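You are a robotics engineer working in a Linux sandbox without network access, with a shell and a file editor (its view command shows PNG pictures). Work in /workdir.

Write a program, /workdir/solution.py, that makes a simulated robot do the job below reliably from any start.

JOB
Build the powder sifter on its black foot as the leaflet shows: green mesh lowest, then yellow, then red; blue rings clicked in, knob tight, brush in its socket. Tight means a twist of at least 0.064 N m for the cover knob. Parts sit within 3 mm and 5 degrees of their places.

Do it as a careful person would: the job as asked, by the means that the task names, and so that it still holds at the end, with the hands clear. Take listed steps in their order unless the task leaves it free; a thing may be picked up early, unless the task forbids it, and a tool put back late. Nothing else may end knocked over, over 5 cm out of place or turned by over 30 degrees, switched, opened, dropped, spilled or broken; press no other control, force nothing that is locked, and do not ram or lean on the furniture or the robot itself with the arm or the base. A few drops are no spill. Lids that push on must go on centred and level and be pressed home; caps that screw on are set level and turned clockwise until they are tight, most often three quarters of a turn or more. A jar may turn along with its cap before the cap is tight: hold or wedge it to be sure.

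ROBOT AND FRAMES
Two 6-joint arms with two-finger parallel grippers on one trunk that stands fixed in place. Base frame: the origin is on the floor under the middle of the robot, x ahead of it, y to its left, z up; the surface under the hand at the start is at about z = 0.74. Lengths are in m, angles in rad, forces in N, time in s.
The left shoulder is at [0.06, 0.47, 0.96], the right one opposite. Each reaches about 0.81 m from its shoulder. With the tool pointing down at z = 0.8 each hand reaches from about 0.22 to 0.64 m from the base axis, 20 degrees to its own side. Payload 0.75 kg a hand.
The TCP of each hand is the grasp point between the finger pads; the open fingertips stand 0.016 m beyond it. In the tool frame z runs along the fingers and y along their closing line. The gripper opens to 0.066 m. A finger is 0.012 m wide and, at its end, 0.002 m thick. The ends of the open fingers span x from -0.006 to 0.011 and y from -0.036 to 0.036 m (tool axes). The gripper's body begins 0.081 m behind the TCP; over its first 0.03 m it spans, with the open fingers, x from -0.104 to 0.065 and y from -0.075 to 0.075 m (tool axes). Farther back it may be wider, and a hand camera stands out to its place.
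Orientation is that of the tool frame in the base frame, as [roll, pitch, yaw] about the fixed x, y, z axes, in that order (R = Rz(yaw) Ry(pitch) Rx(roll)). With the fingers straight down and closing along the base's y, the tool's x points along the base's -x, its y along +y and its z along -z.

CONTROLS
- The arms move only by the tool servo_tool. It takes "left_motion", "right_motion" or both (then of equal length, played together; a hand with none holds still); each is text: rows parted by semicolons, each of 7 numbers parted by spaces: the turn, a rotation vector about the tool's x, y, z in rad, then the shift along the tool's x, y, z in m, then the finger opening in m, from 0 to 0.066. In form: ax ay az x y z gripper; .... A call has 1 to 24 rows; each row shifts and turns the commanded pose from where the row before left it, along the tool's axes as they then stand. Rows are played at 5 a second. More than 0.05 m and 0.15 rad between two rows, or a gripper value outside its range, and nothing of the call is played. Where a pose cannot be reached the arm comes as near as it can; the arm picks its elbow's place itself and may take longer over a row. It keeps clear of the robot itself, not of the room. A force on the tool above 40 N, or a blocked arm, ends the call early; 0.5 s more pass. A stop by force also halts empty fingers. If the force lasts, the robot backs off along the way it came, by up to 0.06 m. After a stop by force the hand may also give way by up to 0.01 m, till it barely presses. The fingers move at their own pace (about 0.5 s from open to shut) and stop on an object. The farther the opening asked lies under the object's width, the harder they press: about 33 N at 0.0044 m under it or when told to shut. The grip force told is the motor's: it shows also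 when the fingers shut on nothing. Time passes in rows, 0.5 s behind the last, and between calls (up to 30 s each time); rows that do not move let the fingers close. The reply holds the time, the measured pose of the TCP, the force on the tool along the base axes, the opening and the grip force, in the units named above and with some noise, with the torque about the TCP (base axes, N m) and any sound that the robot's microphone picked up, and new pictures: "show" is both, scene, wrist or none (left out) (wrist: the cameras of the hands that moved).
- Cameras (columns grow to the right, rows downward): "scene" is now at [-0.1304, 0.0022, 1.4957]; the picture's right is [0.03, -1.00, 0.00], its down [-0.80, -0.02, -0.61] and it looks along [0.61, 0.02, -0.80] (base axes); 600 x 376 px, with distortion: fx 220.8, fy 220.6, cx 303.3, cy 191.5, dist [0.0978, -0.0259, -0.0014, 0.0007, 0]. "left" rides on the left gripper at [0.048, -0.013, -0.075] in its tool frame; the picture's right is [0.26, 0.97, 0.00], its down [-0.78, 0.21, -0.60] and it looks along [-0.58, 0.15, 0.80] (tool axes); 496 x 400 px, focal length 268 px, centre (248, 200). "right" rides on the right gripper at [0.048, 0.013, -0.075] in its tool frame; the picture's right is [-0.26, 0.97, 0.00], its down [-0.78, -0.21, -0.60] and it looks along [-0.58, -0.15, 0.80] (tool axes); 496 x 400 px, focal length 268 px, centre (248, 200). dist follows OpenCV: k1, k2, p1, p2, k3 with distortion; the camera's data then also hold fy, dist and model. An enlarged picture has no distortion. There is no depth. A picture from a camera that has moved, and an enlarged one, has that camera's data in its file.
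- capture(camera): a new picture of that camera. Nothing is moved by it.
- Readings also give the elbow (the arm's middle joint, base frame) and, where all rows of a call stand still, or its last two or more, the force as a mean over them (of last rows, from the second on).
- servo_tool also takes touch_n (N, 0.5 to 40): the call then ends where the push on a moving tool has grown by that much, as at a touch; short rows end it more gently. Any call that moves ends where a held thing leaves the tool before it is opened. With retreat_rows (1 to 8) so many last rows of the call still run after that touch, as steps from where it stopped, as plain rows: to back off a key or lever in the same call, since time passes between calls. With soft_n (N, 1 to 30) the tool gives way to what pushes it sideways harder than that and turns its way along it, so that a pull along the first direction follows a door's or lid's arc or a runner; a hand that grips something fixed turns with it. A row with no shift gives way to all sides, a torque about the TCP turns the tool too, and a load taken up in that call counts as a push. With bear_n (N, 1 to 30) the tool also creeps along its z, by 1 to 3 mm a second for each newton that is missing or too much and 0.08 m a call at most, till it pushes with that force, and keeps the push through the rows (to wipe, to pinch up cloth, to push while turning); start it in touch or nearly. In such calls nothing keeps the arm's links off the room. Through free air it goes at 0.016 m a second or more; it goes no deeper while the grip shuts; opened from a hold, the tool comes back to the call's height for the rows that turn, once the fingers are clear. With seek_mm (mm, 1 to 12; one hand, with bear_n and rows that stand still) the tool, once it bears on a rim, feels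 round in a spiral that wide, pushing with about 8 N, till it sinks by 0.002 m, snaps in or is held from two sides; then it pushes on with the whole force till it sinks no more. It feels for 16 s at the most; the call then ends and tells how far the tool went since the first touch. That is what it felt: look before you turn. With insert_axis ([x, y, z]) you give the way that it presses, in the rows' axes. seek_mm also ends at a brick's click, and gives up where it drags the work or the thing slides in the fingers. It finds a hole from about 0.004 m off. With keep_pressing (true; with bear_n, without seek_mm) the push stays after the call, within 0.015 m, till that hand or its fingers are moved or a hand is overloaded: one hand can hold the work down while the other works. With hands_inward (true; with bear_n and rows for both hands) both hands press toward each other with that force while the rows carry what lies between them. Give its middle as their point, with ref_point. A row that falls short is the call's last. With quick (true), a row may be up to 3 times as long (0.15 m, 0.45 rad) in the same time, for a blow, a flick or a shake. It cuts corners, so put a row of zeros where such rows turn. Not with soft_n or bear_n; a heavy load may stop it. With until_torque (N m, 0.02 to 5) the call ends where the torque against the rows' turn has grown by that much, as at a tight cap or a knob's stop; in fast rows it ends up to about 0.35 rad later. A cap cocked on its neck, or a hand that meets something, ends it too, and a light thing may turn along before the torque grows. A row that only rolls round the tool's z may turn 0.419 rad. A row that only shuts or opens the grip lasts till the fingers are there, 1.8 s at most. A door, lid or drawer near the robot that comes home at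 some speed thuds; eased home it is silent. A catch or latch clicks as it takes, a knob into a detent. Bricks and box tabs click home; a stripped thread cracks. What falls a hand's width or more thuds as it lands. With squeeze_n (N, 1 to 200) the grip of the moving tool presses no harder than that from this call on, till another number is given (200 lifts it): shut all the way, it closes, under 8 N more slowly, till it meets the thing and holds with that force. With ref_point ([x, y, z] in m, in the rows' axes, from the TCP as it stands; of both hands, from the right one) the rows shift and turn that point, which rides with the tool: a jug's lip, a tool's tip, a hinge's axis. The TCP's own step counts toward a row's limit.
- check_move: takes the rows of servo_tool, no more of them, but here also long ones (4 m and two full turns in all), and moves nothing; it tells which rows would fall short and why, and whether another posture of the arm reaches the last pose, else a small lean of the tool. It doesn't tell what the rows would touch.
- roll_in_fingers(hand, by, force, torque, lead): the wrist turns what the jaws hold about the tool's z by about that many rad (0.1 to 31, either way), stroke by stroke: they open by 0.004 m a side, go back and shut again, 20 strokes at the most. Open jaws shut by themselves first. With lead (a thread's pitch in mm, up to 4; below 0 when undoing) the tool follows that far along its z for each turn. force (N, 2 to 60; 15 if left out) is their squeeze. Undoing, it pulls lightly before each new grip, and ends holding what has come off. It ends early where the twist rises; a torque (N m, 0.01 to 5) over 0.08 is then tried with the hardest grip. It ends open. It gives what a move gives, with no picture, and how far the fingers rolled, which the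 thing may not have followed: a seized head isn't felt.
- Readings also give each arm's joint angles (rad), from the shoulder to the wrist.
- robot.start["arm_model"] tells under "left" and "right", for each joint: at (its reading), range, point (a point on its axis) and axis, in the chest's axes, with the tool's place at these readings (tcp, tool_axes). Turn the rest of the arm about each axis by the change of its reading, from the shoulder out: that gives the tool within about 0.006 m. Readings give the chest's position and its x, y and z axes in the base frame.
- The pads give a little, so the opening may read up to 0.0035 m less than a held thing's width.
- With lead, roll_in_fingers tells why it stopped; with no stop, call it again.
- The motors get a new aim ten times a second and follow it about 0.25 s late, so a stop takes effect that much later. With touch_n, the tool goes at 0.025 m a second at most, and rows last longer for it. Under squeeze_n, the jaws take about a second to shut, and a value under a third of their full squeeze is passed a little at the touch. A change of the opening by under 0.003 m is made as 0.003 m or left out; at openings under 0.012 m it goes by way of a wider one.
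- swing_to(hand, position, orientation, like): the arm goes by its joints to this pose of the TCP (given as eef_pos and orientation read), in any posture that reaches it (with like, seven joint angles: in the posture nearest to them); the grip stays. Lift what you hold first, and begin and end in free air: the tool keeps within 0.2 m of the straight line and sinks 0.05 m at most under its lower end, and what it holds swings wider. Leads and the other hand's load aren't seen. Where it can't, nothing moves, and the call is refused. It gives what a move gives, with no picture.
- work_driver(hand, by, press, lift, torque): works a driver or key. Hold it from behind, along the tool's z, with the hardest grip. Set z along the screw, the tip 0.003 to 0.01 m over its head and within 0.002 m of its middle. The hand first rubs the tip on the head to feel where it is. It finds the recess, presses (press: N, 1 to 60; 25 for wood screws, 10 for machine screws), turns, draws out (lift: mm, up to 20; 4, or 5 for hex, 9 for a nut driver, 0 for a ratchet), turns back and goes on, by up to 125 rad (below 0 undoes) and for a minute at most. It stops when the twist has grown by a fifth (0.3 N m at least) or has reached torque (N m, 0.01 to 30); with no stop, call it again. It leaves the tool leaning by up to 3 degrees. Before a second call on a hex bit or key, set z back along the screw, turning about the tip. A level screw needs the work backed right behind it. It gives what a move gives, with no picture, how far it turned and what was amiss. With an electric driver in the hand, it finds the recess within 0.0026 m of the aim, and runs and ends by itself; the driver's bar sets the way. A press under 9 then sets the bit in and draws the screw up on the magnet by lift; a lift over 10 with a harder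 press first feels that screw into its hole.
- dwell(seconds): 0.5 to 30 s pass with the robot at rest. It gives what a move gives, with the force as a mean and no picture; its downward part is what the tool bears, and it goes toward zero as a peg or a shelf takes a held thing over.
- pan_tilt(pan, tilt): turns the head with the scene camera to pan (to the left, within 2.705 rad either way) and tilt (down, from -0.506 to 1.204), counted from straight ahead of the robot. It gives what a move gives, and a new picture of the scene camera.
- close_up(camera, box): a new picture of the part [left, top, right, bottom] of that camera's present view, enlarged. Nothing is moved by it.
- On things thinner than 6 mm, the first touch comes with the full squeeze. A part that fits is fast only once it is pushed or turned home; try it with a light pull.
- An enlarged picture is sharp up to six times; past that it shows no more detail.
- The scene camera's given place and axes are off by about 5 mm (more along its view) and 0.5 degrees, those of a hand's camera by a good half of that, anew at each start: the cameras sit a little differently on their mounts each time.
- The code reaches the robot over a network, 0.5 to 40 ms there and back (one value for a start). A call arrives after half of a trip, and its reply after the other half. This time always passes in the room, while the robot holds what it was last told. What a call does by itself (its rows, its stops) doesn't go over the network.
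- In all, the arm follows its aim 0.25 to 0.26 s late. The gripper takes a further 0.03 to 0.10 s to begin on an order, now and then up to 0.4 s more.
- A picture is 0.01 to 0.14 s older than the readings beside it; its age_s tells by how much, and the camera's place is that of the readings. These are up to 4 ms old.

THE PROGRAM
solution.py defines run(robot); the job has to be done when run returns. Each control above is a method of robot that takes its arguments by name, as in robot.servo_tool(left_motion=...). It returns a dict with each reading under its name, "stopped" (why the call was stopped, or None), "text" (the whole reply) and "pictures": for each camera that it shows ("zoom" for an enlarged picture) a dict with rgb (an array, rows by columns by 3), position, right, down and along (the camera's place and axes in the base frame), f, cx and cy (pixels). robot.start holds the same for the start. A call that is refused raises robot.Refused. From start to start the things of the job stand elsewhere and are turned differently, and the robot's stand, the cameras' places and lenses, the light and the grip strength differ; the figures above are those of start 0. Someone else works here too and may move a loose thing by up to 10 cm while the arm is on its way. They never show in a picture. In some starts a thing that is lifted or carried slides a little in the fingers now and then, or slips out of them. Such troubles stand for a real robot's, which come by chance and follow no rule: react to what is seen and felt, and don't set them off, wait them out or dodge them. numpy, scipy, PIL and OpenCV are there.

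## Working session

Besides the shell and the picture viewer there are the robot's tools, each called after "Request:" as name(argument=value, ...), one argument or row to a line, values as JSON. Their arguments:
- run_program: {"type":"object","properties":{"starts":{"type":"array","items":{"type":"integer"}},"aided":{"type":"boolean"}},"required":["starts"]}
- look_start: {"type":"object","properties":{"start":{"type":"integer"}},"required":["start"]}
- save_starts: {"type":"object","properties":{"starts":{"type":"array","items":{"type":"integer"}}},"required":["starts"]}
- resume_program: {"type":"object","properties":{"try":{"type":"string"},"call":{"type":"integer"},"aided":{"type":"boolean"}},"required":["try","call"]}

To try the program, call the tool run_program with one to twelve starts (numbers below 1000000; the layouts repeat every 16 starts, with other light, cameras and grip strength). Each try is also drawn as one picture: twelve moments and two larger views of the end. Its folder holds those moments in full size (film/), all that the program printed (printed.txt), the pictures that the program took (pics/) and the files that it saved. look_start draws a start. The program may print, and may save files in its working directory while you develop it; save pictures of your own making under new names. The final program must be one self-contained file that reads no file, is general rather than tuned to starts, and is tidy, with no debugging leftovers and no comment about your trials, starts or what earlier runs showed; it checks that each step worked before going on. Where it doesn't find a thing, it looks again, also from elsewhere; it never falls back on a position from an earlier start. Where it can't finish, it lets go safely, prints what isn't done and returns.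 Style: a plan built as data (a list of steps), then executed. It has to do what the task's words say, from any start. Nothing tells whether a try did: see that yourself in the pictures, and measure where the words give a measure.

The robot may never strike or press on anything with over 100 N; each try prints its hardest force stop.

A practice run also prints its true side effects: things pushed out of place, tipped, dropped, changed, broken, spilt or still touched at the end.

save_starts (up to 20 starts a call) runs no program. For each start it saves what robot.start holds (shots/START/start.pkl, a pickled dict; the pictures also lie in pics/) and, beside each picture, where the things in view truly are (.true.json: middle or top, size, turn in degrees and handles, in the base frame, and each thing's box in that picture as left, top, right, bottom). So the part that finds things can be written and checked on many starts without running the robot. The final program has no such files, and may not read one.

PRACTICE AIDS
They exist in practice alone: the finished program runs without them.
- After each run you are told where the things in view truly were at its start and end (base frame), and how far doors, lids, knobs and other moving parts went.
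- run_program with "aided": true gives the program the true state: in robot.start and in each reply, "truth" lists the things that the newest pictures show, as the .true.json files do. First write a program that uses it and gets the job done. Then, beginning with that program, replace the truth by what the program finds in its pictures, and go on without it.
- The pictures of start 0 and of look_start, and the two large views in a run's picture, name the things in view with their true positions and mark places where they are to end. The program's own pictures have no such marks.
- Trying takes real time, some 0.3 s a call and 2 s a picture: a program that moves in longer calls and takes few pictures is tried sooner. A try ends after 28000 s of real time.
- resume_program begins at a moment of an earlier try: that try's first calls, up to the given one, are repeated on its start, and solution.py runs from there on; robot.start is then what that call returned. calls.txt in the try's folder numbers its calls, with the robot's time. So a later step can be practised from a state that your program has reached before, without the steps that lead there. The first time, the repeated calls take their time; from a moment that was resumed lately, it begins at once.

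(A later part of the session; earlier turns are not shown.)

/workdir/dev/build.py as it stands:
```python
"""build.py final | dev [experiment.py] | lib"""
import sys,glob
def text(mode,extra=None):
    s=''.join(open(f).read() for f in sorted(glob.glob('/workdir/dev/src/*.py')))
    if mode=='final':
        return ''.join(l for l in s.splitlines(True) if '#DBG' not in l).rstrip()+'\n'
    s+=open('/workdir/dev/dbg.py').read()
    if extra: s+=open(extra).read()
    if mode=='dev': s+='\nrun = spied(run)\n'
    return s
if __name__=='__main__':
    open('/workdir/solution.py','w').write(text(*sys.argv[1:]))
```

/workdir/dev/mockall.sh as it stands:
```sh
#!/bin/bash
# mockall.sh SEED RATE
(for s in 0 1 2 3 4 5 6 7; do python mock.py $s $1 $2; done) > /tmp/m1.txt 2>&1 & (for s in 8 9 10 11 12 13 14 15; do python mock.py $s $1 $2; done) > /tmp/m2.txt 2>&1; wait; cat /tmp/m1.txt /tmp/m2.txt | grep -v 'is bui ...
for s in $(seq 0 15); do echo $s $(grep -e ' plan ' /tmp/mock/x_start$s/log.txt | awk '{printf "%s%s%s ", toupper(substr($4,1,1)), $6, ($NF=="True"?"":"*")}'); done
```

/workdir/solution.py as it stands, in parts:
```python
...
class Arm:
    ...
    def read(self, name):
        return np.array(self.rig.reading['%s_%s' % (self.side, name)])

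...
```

```bash
cd /workdir/dev; cat src/h_work.py
```

```text
# -------------------------------------------------------------------- work

class Builder:
    """Carries out the steps, and knows what lies about and what has been built."""

    def __init__(self, robot, plan):
        self.rig = Rig(robot)
        self.arms = list(self.rig.arms.values())
        self.left_to_do = list(plan)
        self.loose, self.built = [], []
        self.hold = None
        self.vacated = []                                       # places on the board that parts were taken from
        self.tried = []                                         # the grips (arm, lean, side) tried in this step
        self.shunned = []                                       # the holds in which its part would not go in
        self.delivered = False                                  # whether the step's part may lie on the stack
        self.disturbed = False                                  # whether the board has to be surveyed anew
        self.scene_error = np.zeros(3)                          # of the scene camera's given place
        self.watchers = {arm: Eye(arm) for arm in self.arms}    # of a hand that stands back from the stack
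        self.carriers = {arm: Eye(arm) for arm in self.arms}    # of a hand that is over it

    def other(self, arm):
        return self.rig.arms[OTHER[arm.side]]

    def topmost(self, shape):
        return [thing for thing in self.built if thing.shape is shape][-1]

    def seat(self, step):
        return self.topmost(step.base).pose.raised(step.seat)

    def marks(self, step):
        return [self.topmost(shape) for shape in step.marks]

    # ------------------------------------------------------------ getting about

    def space(self, without=()):
        return Space([thing for thing in self.built + self.loose if thing not in without], self.built[:1])

    def space_at_seat(self, step):
        """The free space for a hand at the step's seat; its grips suit what lies under that."""
        under = [thing for thing in self.built if thing.shape is not SOCKET and step.shape is not BRUSH]
        return self.space(under + [thing for thing in self.loose if self.beneath(thing)])

    def beneath(self, thing):
        return [part for part in self.built if norm((thing.pose.p - part.pose.p)[:2]) < part.shape.radius]

    def space_at(self, thing):
        """The free space for a hand that takes the thing from the board, or off the stack."""
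        return self.space([thing] + self.beneath(thing))

    def body(self, arm):
        return self.hold.body() if self.hold and self.hold.arm is arm else hand_points(arm.width)

    def park(self, arm):
        if norm(arm.pose.p - parking_pose(arm).p) > 0.04:
            self.swing(arm, parking_pose(arm))

    def swing(self, arm, goal):
        for stop in route(arm, arm.against_sag(goal), self.body(arm), self.space()):
            arm.swing(*stop)

    def travel(self, arm, goal, make_room=True):
        """Swings to the goal, after parking the other arm if it is in the way."""
        other, body = self.other(arm), self.body(arm)
        way = poses_along(arm, route(arm, arm.against_sag(goal), body, self.space()))
        if make_room and min(distance_between(pose.out(body), other.pose.out(self.body(other))) for pose in way) < 0.06:
            self.park(other)
        try:
            self.swing(arm, goal)
        except Refusal:
            self.park(other)
            self.park(arm)
            self.swing(arm, goal)

    def post(self, arm, target, others):
        """Brings a hand to where it watches the target, clear of those points."""
        self.travel(arm, best_post(arm, target, self.space(), others), make_room=False)
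        if arm.opening != WIDE:
            arm.grip(WIDE, 2)
        return self.watchers[arm]

    # ------------------------------------------------------------------ finding

    def missing(self):
        """The kinds of the parts that are still needed, but have not been found."""
        known = [thing.kind for thing in self.loose + ([self.hold.thing] if self.hold else [])]
        return list((Counter(step.kind for step in self.left_to_do) - Counter(known)).elements())

    def overview(self):
        for arm in self.arms:
            self.park(arm)
        view = self.rig.panorama()
        view.pose = view.pose.shifted(-self.scene_error)
        return view

    def get_bearings(self):
        """Finds the foot and the parts with the scene camera, and ties their places to what the hands see."""
        view = self.overview()
        for arm in self.arms:
            self.rig.measure_mount(arm)
        self.built = search(view, [(FOOT, None)], [])
        if not self.built:
            raise Setback('the foot is not to be seen')
        foot = self.built[0]
        sight = foot.pose.p - view.pose.p
        nearer = sight * (BOARD - foot.pose.p[2]) / sight[2]
        foot.pose, view.pose = Pose(foot.pose.p + nearer), view.pose.shifted(nearer)
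        self.loose = survey(view, self.missing(), self.built)
        errors, sockets = [], []
        for arm in self.arms:
            eye = self.post(arm, foot.middle, self.other(arm).pose.out(hand_points(WIDE)))
            eye.anchor = HERE
            eye.settle_on([foot], [], 0.05)
            errors.append((foot.pose.p - eye.anchor.into(foot.pose.p)) * [1, 1, 0])
            socket = Thing(SOCKET, foot.pose.shifted(SOCKET_ON_FOOT))
            sockets.append(find(SOCKET, socket.pose, eye.look(0.02, socket), 0.02, 0.1 * DEG, as_hiders([foot])))
            self.park(arm)
        way = sum((found.pose.p - foot.pose.p) * found.score ** 4 for found in sockets)
        log('socket', [(s.pose.p - foot.pose.p) * 1e3 for s in sockets], [s.score for s in sockets], 'errors', errors)  #DBG
        self.built.append(Thing(SOCKET, foot.pose.shifted(about(2, azimuth_of(-way)) @ SOCKET_ON_FOOT)))
        error = np.mean(errors, axis=0)
        self.scene_error += error - nearer
        for thing in self.built + self.loose:
            thing.pose = thing.pose.shifted(-error)
        for eye in self.watchers.values():
            eye.anchor = eye.anchor.shifted(-error)

    def look_for(self, kind):
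        """Surveys the board anew, and then with the hands' cameras till a part of the kind is found."""
        view = self.overview()
        self.loose = [thing for thing in self.loose if self.delivered and self.beneath(thing)]
        self.loose += survey(view, self.missing(), self.built)
        self.disturbed = False
        for arm in self.arms:
            for lookout in lookouts(arm, self.built[0].pose.p):
                if any(thing.kind == kind for thing in self.loose):
                    return
                self.travel(arm, lookout)
                self.loose += search(self.rig.look(arm.side), [kind], self.built + self.loose)
        if not any(thing.kind == kind for thing in self.loose):
            raise Setback('the %s is nowhere to be seen' % kind[0].name)

    def sight(self, arm, shape, guess, reach, tilt):
        """Where the hand's own camera finds a part, by that hand's readings."""
        found = find(shape, guess, self.rig.look(arm.side, around(guess, shape.radius + reach, 0, shape.height)), reach, tilt)
        if found.score < (0.36 if shape.small or shape is MESH else 0.28):
            raise Lost('the %s is not where it was' % shape.name)
        return found.pose

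    # ------------------------------------------------------------------ picking

    def best_put(self, step, arm, lean, side):
        cost, put = best_put(arm, step.shape, self.seat(step), step.depth + HOVER, lean, side, self.space_at_seat(step))
        if put and step.clicks:
            seat = self.seat(step)
            cost += max(best_press(self.other(arm), seat, seat * put.tool, self.space(self.built))[0] - 3, 0)
        cost += 0.7 * self.tried.count((arm, lean, side))
        return cost + 3 * sum(hold.arm is arm and hold.lean >= lean for hold in self.shunned), put

    def carries(self, step, things):
        """The ways to take one of the things to the seat in one hand: cost, thing, arm and grasp."""
        ways = [(np.inf, None, None, None)]
        for arm in self.arms:
            for lean, side in step.grips:
                cost = self.best_put(step, arm, lean, side)[0]
                cost += 1.5 * lean + (0.8 if side * arm.model.shoulder[1] < 0 else 0)
                for thing in things if cost < np.inf else ():
                    more, grasp = best_pick(arm, thing, lean, side, self.space_at(thing))
                    ways.append((cost + more, thing, arm, grasp))
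        return ways

    def free_spots(self, thing):
        """Poses on the board, near the foot or where parts have lain, at which there is room for the thing."""
        spots = self.built[0].pose.p + [(x, y, 0) for x in (-0.14, -0.08, -0.02, 0.04) for y in np.arange(-5, 6) * 0.05]
        spots = np.vstack([spots, *self.vacated])
        gaps = self.space([thing]).gaps(spots) - thing.shape.bulk[:, 0].max()
        return [Pose(spot) for spot, gap in zip(spots, gaps) if gap > min(0.02, gaps.max() - 0.005)]

    def relay_spot(self, step, thing, arm, grasp):
        """The best spot to set the thing down on for a better carry: cost of both moves, pose and grasp."""
        space, options = self.space([thing]), [(np.inf, None, None)]
        onward = [(hand, lean, side, self.best_put(step, hand, lean, side)[0]) for hand in self.arms for lean, side in step.grips]
        onward = sorted((way for way in onward if way[3] < np.inf), key=lambda way: way[3] + 1.5 * way[1])[:3]
        for spot in self.free_spots(thing):
            cost, put = best_put(arm, step.shape, spot, HOVER, grasp.lean, grasp.side, space)
            if cost < np.inf:
                ways = [more + best_pick(hand, Thing(step.shape, spot), lean, side, space)[0] for hand, lean, side, more in onward]
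                options.append((cost + min(ways + [30]), spot, put))
        return min(options, key=lambda option: option[0])

    def choose(self, step):
        """The thing, arm and grasp to begin with, and whether they take it all the way to its seat."""
        things = [thing for thing in self.loose if thing.kind == step.kind]
        things = [thing for thing in things if self.beneath(thing)] or things
        cost, *direct = min(self.carries(step, things), key=lambda way: way[0])
        log('choice', cost)  #DBG
        if cost < 4.5 or (cost < np.inf and step.shape is BRUSH):
            return (*direct, True)
        picks = [(*best_pick(arm, thing, lean, side, self.space_at(thing)), thing, arm)
                 for thing in things for arm in self.arms for lean, side in step.grips]
        picks = sorted((pick for pick in picks if pick[0] < np.inf), key=lambda pick: pick[0] + 3 * abs(pick[1].lean - 22 * DEG))
        for more, grasp, thing, arm in picks[:4] if step.shape is not BRUSH else ():
            if more + self.relay_spot(step, thing, arm, grasp)[0] + 2 < cost:
                return thing, arm, grasp, False
        if cost == np.inf:
            raise Lost('there is no way to take the %s' % step.name)
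        return (*direct, True)

    def fetch(self, step):
        """Takes a part for the step in a grip that suits its seat, by way of the board if need be."""
        for _ in range(5):
            if self.disturbed or not any(thing.kind == step.kind for thing in self.loose):
                self.look_for(step.kind)
            thing, arm, grasp, direct = self.choose(step)
            log('plan', arm.side, 'lean %.0f' % (grasp.lean / DEG), thing.pose.p, direct)  #DBG
            self.tried.append((arm, grasp.lean, grasp.side))
            self.travel(arm, best_view(arm, thing, thing.pose * grasp.tool, self.space()))
            if arm.opening != thing.shape.opening:
                arm.grip(thing.shape.opening)
            before = thing.pose
            thing.pose = self.sight(arm, thing.shape, before, 0.03, (12 if thing.shape is SWEEPER else 5) * DEG)
            cost, grasp = best_pick(arm, thing, grasp.lean, grasp.side, self.space_at(thing), as_it_stands=True)
            if cost == np.inf or norm(thing.pose.axis - before.axis) > 8 * DEG:
                continue
            self.pick(arm, thing, grasp)
            if direct:
                return
            self.put_aside(step)
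        raise Setback('the %s could not be brought into a good grip' % step.name)

    def pick(self, arm, thing, grasp):
        """Brings the fingers over the thing, lowers them, grips and lifts."""
        shape, part = thing.shape, thing.pose
        gap = 0.015 if shape is BRUSH else max(shape.height - shape.pinch_height, 0.008) + 0.012
        self.swing(arm, (part * grasp.tool).shifted((gap + 0.018) * part.axis))
        over = arm.against_sag((part * grasp.tool).shifted(gap * part.axis))
        for _ in range(4):
            arm.come_down_to(over, part.axis)
            part = self.sight(arm, shape, part, 0.01, 2 * DEG)
            wanted = (part * grasp.tool).shifted(gap * part.axis)
            miss = wanted.p - arm.pose.p
            log('   miss', miss * 1e3, 'q', arm.joints)  #DBG
            if norm(np.cross(miss, part.axis)) < 1.6 * MM:
                break
            over = arm.aim.turned(rotvec(wanted.R @ arm.pose.R.T), arm.aim.p).shifted(miss)
        for left in (5 * MM, 0):
            miss = (part * grasp.tool).p - arm.pose.p
            down = min(miss @ part.axis + left, -0.1 * MM)
            arm.glide(arm.aim.shifted(down * part.axis + 0.5 * (miss - (miss @ part.axis) * part.axis)), step=0.005)
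            if left:
                part = self.sight(arm, shape, part, 0.006, 1 * DEG)
        log('   at grasp', part.R.T @ (arm.pose.p - (part * grasp.tool).p) * 1e3, arm.read('wrist_force'))  #DBG
        arm.grip(0.0, 4)
        log('   width', arm.width)  #DBG
        if not max(0.6 * shape.thickness - 2.5 * MM, 0.5 * MM) < arm.width < shape.thickness + 3 * MM:
            arm.grip(shape.opening)
            raise Lost('the %s was missed' % shape.name)
        self.hold, self.delivered = Hold(arm, thing, grasp), False
        self.loose.remove(thing)
        self.vacated.append(np.append(thing.pose.p[:2], BOARD))
        arm.rise(UP * (0.045 if shape is BRUSH else 0.03))
        self.hold.check()

    def put_aside(self, step):
        """Sets the held part down on the board, where it is easy to take again."""
        hold = self.hold
        arm, thing = hold.arm, hold.thing
        cost, spot, put = self.relay_spot(step, thing, arm, hold)
        if cost == np.inf:
            raise Setback('there is no room to set the %s down' % step.name)
        tool = spot * put.tool
        self.travel(arm, tool.shifted(0.045 * UP))
        hold.check()
        arm.come_down_to(arm.against_sag(tool.shifted(0.02 * UP)))
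        arm.follow(arm.line(arm.aim, arm.aim.shifted(-0.035 * UP), 0.004), touch_n=4)
        log('   aside', (arm.pose.p - tool.p) * 1e3, arm.read('wrist_force'))  #DBG
        thing.pose = Pose(np.append(hold.pose.p[:2], BOARD))
        self.loose.append(thing)
        self.delivered = False
        self.let_go(0.0)

    def let_go(self, depth):
        arm, shape = self.hold.arm, self.hold.shape
        arm.grip(shape.thickness + 12 * MM)
        self.hold = None
        if shape is BRUSH:
            arm.glide(arm.aim.shifted(0.015 * UP).raised(-0.05), step=0.012)
        else:
            arm.rise(UP * (shape.height - shape.pinch_height + depth + 0.012))

    # ------------------------------------------------------------------ building

    def watch(self, arm, step, others):
        """Posts a hand where its camera sees the step's seat, clear of those points, and ties it to the stack."""
        watcher = self.post(arm, self.seat(step).p + UP * (step.depth + 0.5 * step.shape.middle), others)
        watcher.settle_on(self.marks(step), self.built)
        return watcher

    def place(self, step):
        """Brings the held part over its seat and fits it, while the other hand watches; returns that hand's eye."""
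        hold, seat = self.hold, self.seat(step)
        arm, own = hold.arm, self.carriers[hold.arm]
        cost, put = self.best_put(step, arm, hold.lean, hold.side)
        if cost == np.inf:
            raise Setback('the %s is not held so that it reaches its seat' % step.name)
        hover = seat.raised(step.depth + HOVER) * put.tool
        body = hand_points(step.shape.thickness)
        taken = np.vstack([pose.out(body) for pose in (seat * put.tool, hover, waiting_pose(hover))])
        bias = own.anchor.into(hover.p) - hover.p
        self.travel(arm, waiting_pose(hover).shifted(bias))
        hold.check()
        watcher = self.watch(self.other(arm), step, taken)
        hold.check()
        self.delivered = True
        self.swing(arm, waiting_pose(hover).shifted(bias))
        arm.swing(arm.against_sag(hover.shifted(bias)))
        placing = Placing(step, self.topmost(step.base), self.marks(step), self.built, hold, watcher, own)
        placing.lower()
        if step.clicks:
            self.click_in(placing)
        else:
            self.let_go(step.depth)
        self.swing(arm, waiting_pose(hover))
        return watcher

    def click_in(self, placing):
        """Presses a ring home with the holding hand on one side and the other hand's fingertips opposite."""
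        arm, seat, height = placing.arm, placing.seat, placing.height
        other, eye = self.other(arm), placing.watcher
        rests = {arm: placing.shift(UP * (1.5 * MM - height))}
        tool = placing.own.anchor * arm.pose
        cost, press = best_press(other, seat, tool, self.space(self.built))
        if cost == np.inf:
            raise Setback('there is no way to press with both hands')
        spot = press.out(HEEL) - seat.p
        post, hover = other.aim, (eye.anchor.inverse() * press).shifted(0.022 * UP)
        other.swing(other.against_sag(hover.raised(-0.07)))
        other.glide(other.against_sag(hover), step=0.02, opening=0.0)
        ring = eye.anchor.inverse() * seat.raised(height)
        for attempt in range(4):
            ring = self.sight(other, RING.in_fingers(seat.inverse() * tool, arm.width), ring, 0.02, 3 * DEG)
            miss = ring.out(spot) - other.pose.out(HEEL)
            log('   presser miss', miss * 1e3)  #DBG
            if attempt and norm(np.cross(miss, ring.axis)) < 2 * MM:
                break
            other.come_down_to(other.aim.shifted(miss + 0.008 * ring.axis))
            miss = -0.008 * ring.axis
        rests[other] = other.aim.shifted(miss + (1.5 * MM - height) * UP)
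        self.rig.move({hand: [hand.aim.towards(rest, share) for share in (0.4, 0.7, 0.9, 1)] for hand, rest in rests.items()})
        level = other.pose.p[2]
        for force in (4, 7, 9, 11, 13, 15):
            aims = {hand: hand.pressing(rest, force) for hand, rest in rests.items()}
            self.rig.move({hand: [hand.aim.towards(aim, 0.5), aim, aim, aim] for hand, aim in aims.items()})
            log('   press', force, *[(h.side, h.pose.p * 1e3, h.read('wrist_force')) for h in rests])  #DBG
            if self.clicked() or other.pose.p[2] < level - 9 * MM:
                break
        self.rig.move({hand: [hand.aim.towards(rest, share) for share in (0.5, 1, 1)] for hand, rest in rests.items()})
        if self.clicked():
            self.let_go(placing.step.depth)
        other.rise(0.015 * UP)
        other.glide(other.aim.raised(-0.07), step=0.025, opening=WIDE)
        other.swing(post)
        if not self.clicked():
            raise Setback('the ring did not click')

    def clicked(self):
        """Whether a snap has been heard since the last part was added."""
        return self.rig.snaps > 0

    def inspect(self, step, watcher):
        """Where the watcher sees the step's part on the stack; None if it doesn't."""
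        placed = Thing(step.shape, self.seat(step), step.colour)
        for reach, tilt in ((0.008, 3 * DEG), (0.03, 10 * DEG)):
            found = find(step.shape, placed.pose, watcher.look(reach + 2 * MM, placed), reach, tilt, as_hiders(self.built))
            log('SEATED', step.shape.name, (found.pose.p - placed.pose.p) * 1e3, found.pose.axis[:2] / DEG, found.score)  #DBG
            if found.score > 0.4 and found.pose.p[2] > placed.pose.p[2] - 5 * MM:
                return found.pose
        return None

    def confirm(self, step, watcher=None):
        """Whether the part sits in its place, seen from both sides if need be; if it doesn't, it counts as loose."""
        self.loose = [thing for thing in self.loose if thing.kind != step.kind or not self.beneath(thing)]
        seen = watcher and self.inspect(step, watcher)
        for arm in self.arms:
            if not (seen and step.sits(seen, self.seat(step))):
                self.park(self.other(arm))
                seen = self.inspect(step, self.watch(arm, step, self.other(arm).pose.out(hand_points(WIDE)))) or seen
        if seen and step.sits(seen, self.seat(step)) and (self.clicked() or not step.clicks):
            return True
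        if seen:
            self.loose.append(Thing(step.shape, seen, step.colour))
        self.delivered, self.disturbed = bool(seen), not seen
        return False

    def stack_offset(self, place):
        """How far the knob stands off that place on the foot's axis, by the crossed sights of both hands."""
        foot, top = self.built[0], Thing(KNOB, place)
        weights, pulls = np.zeros((3, 3)), np.zeros(3)
        for arm in self.arms:
            self.park(self.other(arm))
            eye = self.post(arm, foot.pose.p + 0.07 * UP, self.other(arm).pose.out(hand_points(WIDE)))
            eye.settle_on([foot], self.built)
            found = find(KNOB, place, eye.look(0.014, top), 0.009, 0.5 * DEG, as_hiders(self.built))
            log('   OFFSET', arm.side, (found.pose.p - top.pose.p) * 1e3, found.score, eye.place)  #DBG
            if found.score > 0.36 and norm(found.pose.p - place.p) < 0.012:
                sight = unit(top.pose.p - eye.place)
                weight = np.eye(3) - 0.98 * np.outer(sight, sight)
                weights, pulls = weights + weight, pulls + weight @ (found.pose.p - top.pose.p)
        log('OFFSET', np.linalg.solve(weights + 0.03 * np.eye(3), pulls) * 1e3)  #DBG
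        return np.linalg.solve(weights + 0.03 * np.eye(3), pulls) * [1, 1, 0]

    def reach_knob(self, step, offset):
        """Brings the nearer hand to the knob, ready for strokes about the place where that should be."""
        knob = self.seat(step).raised(step.left)
        arm = min(self.arms, key=lambda arm: norm(arm.model.shoulder - knob.p))
        self.park(self.other(arm))
        knob = self.carriers[arm].anchor.inverse() * knob
        tools = best_stroke(arm, knob, self.space_at_seat(step))
        log('stroke', arm.side, len(tools), 'lean %.0f' % (180 - tools[0].tilt / DEG))  #DBG
        self.travel(arm, (knob * tools[len(tools) // 2]).raised(-0.04).shifted(0.02 * UP))
        screwing = Screwing(arm, knob, step, tools)
        screwing.approach(offset)
        return screwing

    def tighten(self, step):
        """Screws the knob down till it is tight, and centres it till the stack is seen to stand true."""
        offset = self.stack_offset(self.seat(step).raised(0.5 * step.left))
        for attempt in range(4):
            screwing = self.reach_knob(step, offset)
            if not attempt:
                screwing.run_down()
            screwing.centre()
            screwing.leave()
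            offset = self.stack_offset(self.seat(step))
            if norm(offset) < 1.5 * MM:
                break

    # ---------------------------------------------------------------- the steps

    def add(self, step):
        """Adds the step's part to the stack; after a setback it takes up the work where that stands."""
        if self.hold or not (self.delivered and self.confirm(step)):
            if not self.hold:
                self.fetch(step)
            if not self.confirm(step, self.place(step)):
                raise Setback('the %s does not sit right' % step.name)
        if step.screws:
            self.tighten(step)
        self.built.append(Thing(step.shape, self.seat(step), step.colour))
        self.left_to_do.remove(step)
        self.delivered, self.tried, self.shunned, self.rig.snaps = False, [], [], 0

    def free_hands(self):
        """Opens a hand that has no part to carry, and lifts both off what they may touch."""
        if self.hold and not self.hold.firm:
            self.hold, self.disturbed = None, True
        for arm in self.arms:
            if arm.opening == 0 and not (self.hold and self.hold.arm is arm):
                arm.grip(min(arm.width + 14 * MM, WIDE), 2, squeeze_n=200)
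            if arm.aim and self.space().clearance(arm.pose, self.body(arm)) < 0.02:
                arm.back_off()

    def persist(self, action, *step):
        """Tries the action till it works.  A part that won't go in is taken anew, and a lost one is looked for."""
        for attempt in range(ATTEMPTS):
            try:
                if attempt:
                    self.free_hands()
                if attempt and attempt % 2 == 0 and self.hold and self.hold.thing.shape is not BRUSH:
                    self.shunned.append(self.hold)
                    self.put_aside(*step)
                return action(*step)
            except Setback as setback:
                log('SETBACK', setback)  #DBG
                self.disturbed |= isinstance(setback, Lost)
                trouble = setback
        raise trouble

    def stand_down(self):
        """Sets down what is still held, and takes the hands away."""
        self.free_hands()
        if self.hold:
            self.put_aside(self.left_to_do[0])
        for arm in self.arms:
            self.park(arm)
```

```bash
cd /workdir/dev; cat src/g_place.py
```

```text
# ----------------------------------------------------------------- placing

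class Hold:
    """A thing in a hand."""

    def __init__(self, arm, thing, grasp):
        self.arm, self.thing = arm, thing
        self.lean, self.side = grasp.lean, grasp.side
        tool = Grasp(thing.shape, 0, grasp.lean, grasp.side).tool
        self.shape = thing.shape.in_fingers(tool, max(arm.width, thing.shape.thickness - MM))
        self.nominal = self.offset = tool.inverse()      # the part in the tool's frame: as meant, and as seen

    @property
    def pose(self):
        return self.arm.pose * self.offset

    @property
    def firm(self):
        return self.arm.width > 0.5 * MM

    def check(self):
        if not self.firm:
            raise Setback('the %s has slipped out' % self.shape.name)

    def body(self):
        rings = [around(self.offset, radius, top, top) for radius, top in self.shape.bulk]
        return np.vstack([hand_points(self.arm.width), around(self.offset, self.shape.radius), *rings])

    def measure(self, view, tool):
        """Finds a small part between the fingers in the view of their own camera; returns the fit's score."""
        shape, view = self.thing.shape, view.within(tool * self.nominal)
        found = fit(shape, HERE, [view], np.array([3, 0.7, 3]) * MM, np.array([1.5, 6]) * DEG)
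        if found.score < 0.42:
            slid = find(shape, HERE, view, 0.015, np.array([3, 12]) * DEG)
            found = slid if slid.score > found.score + 0.04 else found
        if found.score < 0.3:
            raise Setback('the %s is not seen in the fingers' % shape.name)
        self.offset = self.nominal * found.pose
        return found.score


def as_hiders(things):
    return [(thing.shape, thing.pose) for thing in things]


class Eye:
    """A hand's camera, whose pictures an anchor ties to marks: parts of the stack that they show."""

    def __init__(self, arm):
        self.arm = arm
        self.anchor = HERE                      # from that hand's readings to the room

    @property
    def place(self):
        return (self.anchor * self.arm.pose * self.arm.mount).p

    def look(self, margin, *things):
        points = [around(thing.pose, thing.shape.radius + margin, -margin, thing.shape.height + margin) for thing in things]
        return self.arm.rig.look(self.arm.side, np.vstack(points), self.anchor)

    def tie(self, view, mark, reach, tilt, stack):
        """Moves the anchor so that the mark is in its place; returns the view, moved with it."""
        hiders = as_hiders(thing for thing in stack if thing is not mark)
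        found = find(mark.shape, mark.pose, view, reach, 0.1 * DEG if mark.shape.small else tilt, hiders)
        if found.score < 0.32:
            raise Setback('the %s is not seen in its place' % mark.shape.name)
        sight = unit(mark.middle - view.pose.p) * mark.shape.small       # the distance of a small mark is unsure
        place = found.pose.p - sight * (sight @ (found.pose.p - mark.pose.p))
        error = Pose.standing(place, found.pose.axis) * mark.pose.inverse()
        self.anchor = error.inverse() * self.anchor
        return view.within(error)

    def settle_on(self, marks, stack, reach=0.035):
        """Ties the anchor to the first mark, roughly and then finely, and then to the others."""
        for mark, reach, tilt in [(marks[0], reach, 4 * DEG), (marks[0], 0.006, DEG)] + [(mark, 0.014, 0) for mark in marks[1:]]:
            self.tie(self.look(reach, mark), mark, reach, tilt, stack)


class Placing:
    """A held part on its way to its seat, seen by the other hand's camera and, if small, by its own too."""

    def __init__(self, step, base, marks, stack, hold, watcher, own):
        self.step, self.base, self.marks, self.stack = step, base, marks, stack
        self.hold, self.arm, self.watcher, self.own = hold, hold.arm, watcher, own
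        self.seen = None

    @property
    def seat(self):
        return self.base.pose.raised(self.step.seat)

    @property
    def held(self):
        return Thing(self.hold.shape, self.own.anchor * self.hold.pose)

    @property
    def height(self):
        return self.seen.p[2] - self.seat.p[2]

    def see(self):
        """Finds the held part anew; returns the way from it to its seat."""
        self.hold.check()
        ranges = ((0.006, 2 * DEG), (0.03, 6 * DEG))[self.seen is None:]
        ways = [self.see_twofold] * self.hold.shape.small + [self.see_from_aside]
        for way, (reach, tilt) in product(ways, ranges):
            try:
                self.seen = way(reach, tilt)
            except Setback as setback:
                log('   no sight', way.__name__, setback)  #DBG
                continue
            log('   gap', (self.seat.p - self.seen.p) * 1e3, 'tilt', self.seen.axis[:2] / DEG, self.arm.read('wrist_force'), 'w %.1f' % (self.arm.width * 1e3))  #DBG
            return self.seat.p - self.seen.p
        raise Setback('the %s is not seen in the fingers' % self.step.name)

    def aside(self, reach, tilt):
        held = self.held
        return find(held.shape, held.pose, self.watcher.look(reach + 2 * MM, held), reach, tilt, as_hiders(self.stack))

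    def see_from_aside(self, reach, tilt):
        """Finds the part with the watching camera alone, and corrects the holding hand's place by it."""
        found = self.aside(reach, tilt)
        if found.score < 0.3:
            raise Setback('the %s is not seen' % self.step.name)
        tool = found.pose * self.hold.offset.inverse()
        self.own.anchor = self.own.anchor.shifted(tool.p - (self.own.anchor * self.arm.pose).p)
        self.hold.offset = (self.own.anchor * self.arm.pose).inverse() * found.pose
        return found.pose

    def see_twofold(self, reach, tilt):
        """Finds the part and the marks with the holding hand's camera, and crosses its sight with the watcher's."""
        own, base = self.own, self.base
        view = own.look(reach, *self.marks, self.held)
        score = self.hold.measure(view, own.anchor * self.arm.pose)
        view.blinds.append((self.hold.thing.shape, self.held.pose))
        for mark in self.marks:
            view = own.tie(view, mark, max(reach, 0.012 * mark.shape.small), tilt, self.stack)
        if base not in self.marks:
            hiders = as_hiders(thing for thing in self.stack if thing is not base)
            found = fit(base.shape, base.pose, [view], np.array([1, 1, 0.2]) * MM, 0.1 * DEG, hiders)
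            base.pose = base.pose.shifted((found.pose.p - base.pose.p) * [1, 1, 0] * (0.6 if found.score > 0.4 else 0))
        near, far = self.held.pose, self.aside(0.008, 2 * DEG)
        if max(score, far.score) < 0.42:
            raise Setback('the %s is not seen well' % self.step.name)
        if far.score > 0.42:
            sights = unit(near.p - np.array([own.place, self.watcher.place]))
            first, second = (np.eye(3) - 0.96 * np.outer(sight, sight) for sight in sights)
            log('   twofold', (far.pose.p - near.p) * 1e3, (far.pose.axis - near.axis)[:2] / DEG)  #DBG
            own.anchor = own.anchor.shifted(np.linalg.solve(first + second, second @ (far.pose.p - near.p)))
        return self.held.pose

    def shift(self, by):
        """The aim shifted by a vector of the room."""
        return self.arm.aim.shifted(by @ self.own.anchor.R)

    def line_up(self, lead):
        """Brings the part level just over its first touch, and off the middle by the lead alone."""
        step = self.step
        for attempt in range(10):
            miss = self.see() + lead + UP * (step.depth + (4 if attempt else 10) * MM)
            level = self.seen.tilt < step.slant * (1 + 0.05 * attempt)
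            if attempt and level and norm(miss[:2]) < step.play * (1 + 0.1 * attempt) and self.height > step.depth:
                return
            gain = 1.0 if attempt < 2 else 0.7
            aim = self.shift(gain * miss + UP * step.shape.radius * max(np.sin(self.seen.tilt) - 0.1, 0))
            righting = swing_between(self.seen.axis, UP) @ self.own.anchor.R
            steady = attempt > 1 and self.seen.tilt < 0.6 * step.slant
            self.arm.come_down_to(aim.turned(righting * (0 if steady else gain), (aim * self.hold.offset).p))
        raise Setback('the %s would not line up' % step.name)

    def sink(self, lead):
        """Lowers the part by steps while it follows.  Returns None if it gets well in, else the way off its catch."""
        step, due, entered, ways = self.step, self.height, False, [self.seat.p - self.seen.p + lead]
        for _ in range(5):
            down = min(self.height - step.left, 10 * MM)
            due -= down
            self.arm.glide(self.shift(0.5 * ways[-1] * [1, 1, 0] - down * UP), step=0.003)
            ways.append(self.see())
            rim = self.height + step.shape.radius * np.sin(self.seen.tilt)
            entered |= rim < step.depth - max(0.25 * step.depth, 1.6 * MM)
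            if self.height < step.left + 1.5 * MM or self.height > due + 3.5 * MM or self.seen.tilt > 2.5 * step.slant:
                break
        return None if entered else (ways[1] + 0.01 * self.seen.axis) * [1, 1, 0]

    def ease_on(self):
        """Edges a knob that has caught on its stud to the middle; lifted, it might take the cover along."""
        for _ in range(10):
            if self.height < self.step.left + 2.2 * MM:
                return True
            self.arm.glide(self.shift(unit((self.seat.p - self.seen.p) * [1, 1, 0]) * 1.3 * MM - 0.2 * MM * UP))
            self.see()
        return False

    def lower(self):
        """Lowers the part till little is left of its way, and begins anew if it catches at its first touch."""
        step, lead = self.step, np.zeros(3)
        for _ in range(4):
            self.line_up(lead)
            way = self.sink(lead)
            if way is None or (step.screws and self.ease_on()):
                return
            lead = np.clip(lead + 0.6 * way, -2 * MM, 2 * MM)
            self.arm.rise(UP * max(step.depth + 0.012 - self.height, 0.005))
        raise Setback('the %s catches on the %s' % (step.name, self.base.shape.name))


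class Screwing:
    """Turns the knob home.  A leaning wrist can't roll it, so the whole hand goes round it, stroke by stroke."""
    LIGHT, FIRM = 6, 14     # N, pushes that keep the cover from turning along: on the way down, and at the end
    SQUEEZE = 25            # N
    TIGHT = 0.085           # N m over the twist of the running knob
    CLEAR = 0.056           # opening of the fingers as they come and go

    def __init__(self, arm, knob, step, tools):
        self.arm, self.seat, self.tools = arm, step.seat, tools
        self.knob, self.height = knob, step.left    # its pose by the arm's readings, and its height over its seat
        self.home = None                            # where it would be if the stack stood true
        self.trail = None                           # the aim in the tool's frame, at the stroke's beginning
        self.poses = [knob * tool for tool in tools]
        joints = np.array([arm.model.joints(pose) for pose in self.poses])
        self.leads = np.tanh(np.gradient(joints, axis=0) / 0.008) * 0.62 * Arm.FRICTION

    @property
    def drift(self):
        return (self.knob.p - self.home) * [1, 1, 0]

    def aims(self, sense):
        """The aims for the stroke, forward or back, which lead each joint by its friction."""
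        joints = [self.arm.solve(pose) for pose in self.poses]
        return [self.arm.model.forward(q - self.arm.sag(q) + sense * lead) for q, lead in zip(joints, self.leads)]

    def see(self, reach=0.008, heights=()):
        """Finds the cover, and the knob on its axis near the last height or one of these."""
        guess = self.knob.raised(-self.seat - self.height)
        view = self.arm.rig.look(self.arm.side, around(guess, COVER.radius + reach, 0, 0.05))
        cover = find(COVER, guess, view, reach, 2 * DEG + 2 * reach, [(KNOB, self.knob)])
        knob = max((fit(KNOB, cover.pose.raised(self.seat + height), [view], np.array([0.5, 0.5, 2]) * MM, 0.1 * DEG)
                    for height in (self.height, *heights)), key=lambda found: found.score)
        log('   knob on cover', (cover.pose.into(knob.pose.p) - [0, 0, self.seat]) * 1e3, 'scores %.2f %.2f' % (cover.score, knob.score))  #DBG
        if min(cover.score, knob.score) < 0.33:
            raise Setback('the knob is not seen on the cover')
        self.knob = Pose.standing(knob.pose.p, cover.pose.axis)
        self.height = cover.pose.into(knob.pose.p)[2] - self.seat

    def go(self, aims):
        if self.arm.follow(aims):
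            raise Setback('the %s arm was stopped at the knob' % self.arm.side)

    def go_back(self):
        """Returns to the stroke's beginning.  The true aim creeps with each call; how the hand trails it doesn't."""
        arm = self.arm
        self.go(self.aims(-1)[::-1])
        self.trail = self.trail or arm.pose.inverse() * arm.aim
        log('   creep', ((arm.pose * self.trail).p - arm.aim.p) * 1e3)  #DBG
        arm.aim = arm.aim.towards(arm.pose * self.trail, 0.6)

    def pinch(self):
        self.arm.grip(0.0, 1, squeeze_n=self.SQUEEZE)
        if abs(self.arm.width - KNOB.thickness) > 5 * MM:
            raise Setback('the knob is not between the fingers')

    def release(self, opening=KNOB.opening):
        self.arm.grip(opening, 1, squeeze_n=200)

    def approach(self, offset):
        """Comes down to the knob, which stands off by that much, and sets the stroke about its true place."""
        middle = len(self.tools) // 2
        self.release(self.CLEAR)
        for reach in (0.03, 0.008):
            self.see(reach, (0, 3 * MM))
        self.poses = [self.knob.raised(0.01) * tool for tool in self.tools]
        self.arm.glide(self.aims(-1)[middle], step=0.012)
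        self.go(self.aims(-1)[middle::-1])
        for _ in range(3):
            if self.rehearse() < 1.5 * MM:
                break
        self.home = self.knob.p - offset
        self.poses = [pose.shifted(-offset) for pose in self.poses]

    def rehearse(self):
        """Goes through a stroke with open fingers, and corrects its poses by what is seen; returns the worst miss."""
        aims, stations = self.aims(1), range(1, len(self.tools))
        reached, knobs = [], []
        for index in stations:
            self.go([aims[index]])
            reached.append(self.arm.pose)
            if index % 3 == 1 or index == stations[-1]:
                self.see()
                knobs.append((index, *self.knob.p, *self.knob.axis))
        indices, *columns = np.transpose(knobs)
        worst = 0
        for index, pose in zip(stations, reached):
            knob = np.array([np.interp(index, indices, column) for column in columns])
            wanted = Pose.standing(knob[:3], knob[3:]) * self.tools[index]
            miss, twist = wanted.p - pose.p, rotvec(wanted.R @ pose.R.T) * [1, 1, 0]
            log('   station', index, 'K', knob[:3] * 1e3, knob[3:5] / DEG, 'miss', miss * 1e3, twist / DEG)  #DBG
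            self.poses[index] = self.poses[index].turned(twist, self.poses[index].p).shifted(miss)
            worst = max(worst, norm(miss))
        self.poses[0] = self.poses[1] * self.tools[1].inverse() * self.tools[0]
        self.trail = None
        self.go_back()
        return worst

    def stroke(self, push, trim):
        """Grips, turns while pushing down and leaning by trim, lets go and looks; returns the twist that was read."""
        arm, aims, before = self.arm, self.aims(1), self.height
        pressed = [arm.pressing(aim.shifted(trim), push) for aim in aims]
        self.go(aims[:2])
        self.pinch()
        self.go([aims[1].towards(pressed[1], 0.6)] + pressed[2:])
        twist = arm.read('ft_torque') @ self.knob.axis
        log('   turned w %.1f' % (arm.width * 1e3), 'twist %.3f' % twist, arm.read('ft_torque'), arm.read('wrist_force'), 'lag', (arm.pose.p - (self.knob * self.tools[-1]).p) * 1e3, rotvec(arm.pose.R @ (self.knob * self.tools[-1]).R.T) / DEG)  #DBG
        self.go([aims[-1].shifted(trim)])
        self.release()
        self.see()
        self.poses = [pose.shifted(UP * (self.height - before)) for pose in self.poses]
        self.go_back()
        return twist

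    def run_down(self):
        """Strokes till the knob is down, sinks no more and has twice taken the full twist."""
        half_turn = int(np.ceil(np.pi / norm(rotvec(self.tools[2].R @ self.tools[-1].R.T))))       # in strokes
        heights, pushes, twists, idle, trim = [self.height], [self.LIGHT], [], 0, np.zeros(3)
        for _ in range(24 * half_turn):
            twists.append(self.stroke(pushes[-1], trim))
            heights.append(self.height)
            log('STROKE', len(twists), 'push', pushes[-1], 'height %.2f twist %.3f' % (self.height * 1e3, twists[-1]), 'drift', self.drift * 1e3, 'trim', trim * 1e3)  #DBG
            trim = np.clip(trim - 0.35 * self.drift, -4 * MM, 4 * MM)
            sinks = len(twists) < half_turn or heights[-1 - half_turn] - self.height > 0.2 * MM
            down = self.height < 0.6 * MM
            idle += down and not sinks and self.LIGHT not in pushes[-half_turn:]
            tight = min(twists[-2:]) - np.percentile(twists, 40) > self.TIGHT and heights[-2] - self.height < 0.15 * MM
            if down and (tight or idle > 4):
                return
            pushes.append(self.LIGHT if sinks and not down else self.FIRM)
        raise Setback('the knob does not go down')

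    def centre(self):
        """Takes the play out of the stack: fingers that shut on the knob move it along their closing line."""
        trim = np.zeros(3)
        for gain in (0.5, 0.8, 0.6, 0.6, 0.5):
            trim = np.clip(trim - gain * self.drift, -3 * MM, 3 * MM)
            aims = [aim.shifted(trim) for aim in self.aims(1)]
            for part in (aims[:2], aims[2:]):
                self.go(part)
                self.pinch()
                self.release()
            self.see()
            log('CENTRE', 'drift', self.drift * 1e3, 'trim', trim * 1e3)  #DBG
            if norm(self.drift) < 0.7 * MM:
                break
            self.go_back()

    def leave(self):
        self.release(self.CLEAR)
        self.arm.rise(0.04 * UP)
```

```bash
cd /workdir/dev; time ./mockall.sh 2 0.02 2>&1 | cut -c1-220
```

```text
start 0 seed 2 sim 1371 s real 15 s stack 16 setbacks 3 bad rows 0
start 1 seed 2 sim 1073 s real 8 s stack 16 setbacks 1 bad rows 0
start 2 seed 2 sim 1104 s real 9 s stack 16 setbacks 1 bad rows 0
start 3 seed 2 sim 1089 s real 9 s stack 16 setbacks 2 bad rows 0
start 4 seed 2 sim 1140 s real 9 s stack 16 setbacks 4 bad rows 0
start 5 seed 2 sim 1277 s real 14 s stack 16 setbacks 4 bad rows 0
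start 6 seed 2 sim 1134 s real 11 s stack 16 setbacks 2 bad rows 0
start 7 seed 2 sim 1128 s real 9 s stack 16 setbacks 1 bad rows 0
start 8 seed 2 sim 1290 s real 9 s stack 16 setbacks 2 bad rows 0
start 9 seed 2 sim 1144 s real 11 s stack 16 setbacks 3 bad rows 0
start 10 seed 2 sim 1089 s real 9 s stack 16 setbacks 2 bad rows 0
start 11 seed 2 sim 1170 s real 10 s stack 16 setbacks 1 bad rows 0
start 12 seed 2 sim 1179 s real 12 s stack 16 setbacks 2 bad rows 0
start 13 seed 2 sim 1117 s real 9 s stack 16 setbacks 2 bad rows 0
start 14 seed 2 sim 1059 s real 9 s stack 16 setbacks 1 bad rows 0
start 15 seed 2 sim 1164 s real 10 s stack 16 setbacks 2 bad rows 0
0 R36 R0 R12 R0 R12 R30 R12 R12 R12 L22* R12 R12 R12 L22* R12 L22* L22* R12 R22 R22 L41
1 L36 R36 R36 R30 L36 L41 R36 R36 L41 L41 R36 R36 R41 R36 L46 R41 L36
2 L36 R36 R36 R30 R36 L41 R36 R36 L41 L41 R36 R41 R36 L22* R41 L46 R41 L36
3 L36 R36 R36 R30 R36 L41 R36 R36 L41 L41 R36 R36 R41 L41 L46 R41 L36
4 L36 R36 R36 R30 L36 L41 R36 R36 R36 L41 R36 R41 R46 R36 L41 L46 R41 R41 R46 L36
5 R46 R12 R22 R12 R22 R46 R22 R12 R22 L22* R22 L22* R22 R22 R22 R30 L22* R22 L30* R22 R30 L46
6 L30 R22 R22 R22 R22 L30 R30 R22 L30 L30 R30 R30 L36 L36 R30 L36
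7 L36 R36 R36 R30 R36 L41 R36 R36 L41 L41 R36 R41 R36 L46 L46 R41 L36
8 L46 R46 R46 R46 R46 L46 R46 R46 L46 L22* R46 R46 R46 L22* R46 L22* R46 R46 L36
9 L46 R22 R22 R22 R30 R22 L46 R30 R22 L46 L22* R30 R30 R30 L22* R30 L22* R30 R36 L41
10 L30 L30 L30 R41 L30 L30 R46 R46 L30 L30 R46 L41 R46 R46 L41 R46 L36
11 R12 R12 R22 R12 R22 R41 R22 R12 R22 L22* R22 R22 R22 L22* R22 R41 R30 L46
12 L46 R22 R22 R22 R22 L46 R30 R22 R30 R36 L22* R30 R30 R30 L22* R30 L36* L22* R30 R36 L41
13 L36 R36 R36 R30 R36 L41 R36 R36 L41 L41 L46 R36 R36 L41 L46 R41 L36
14 L30 L30 L30 R41 L30 L30 R46 R46 L30 L30 R46 R46 R46 R46 L46 R46 L36
15 R30 R36 R36 R30 R36 L41 R36 R36 L41 L41 R36 R36 L41 L46 R41 L36 L41
real	1m27.941s
user	2m48.558s
sys	0m0.868s
```

```bash
cd /workdir/dev; cp -r src src_r23; python build.py dev; python -c "import ast;ast.parse(open('/workdir/solution.py').read())"
```

```text
(no output)
```

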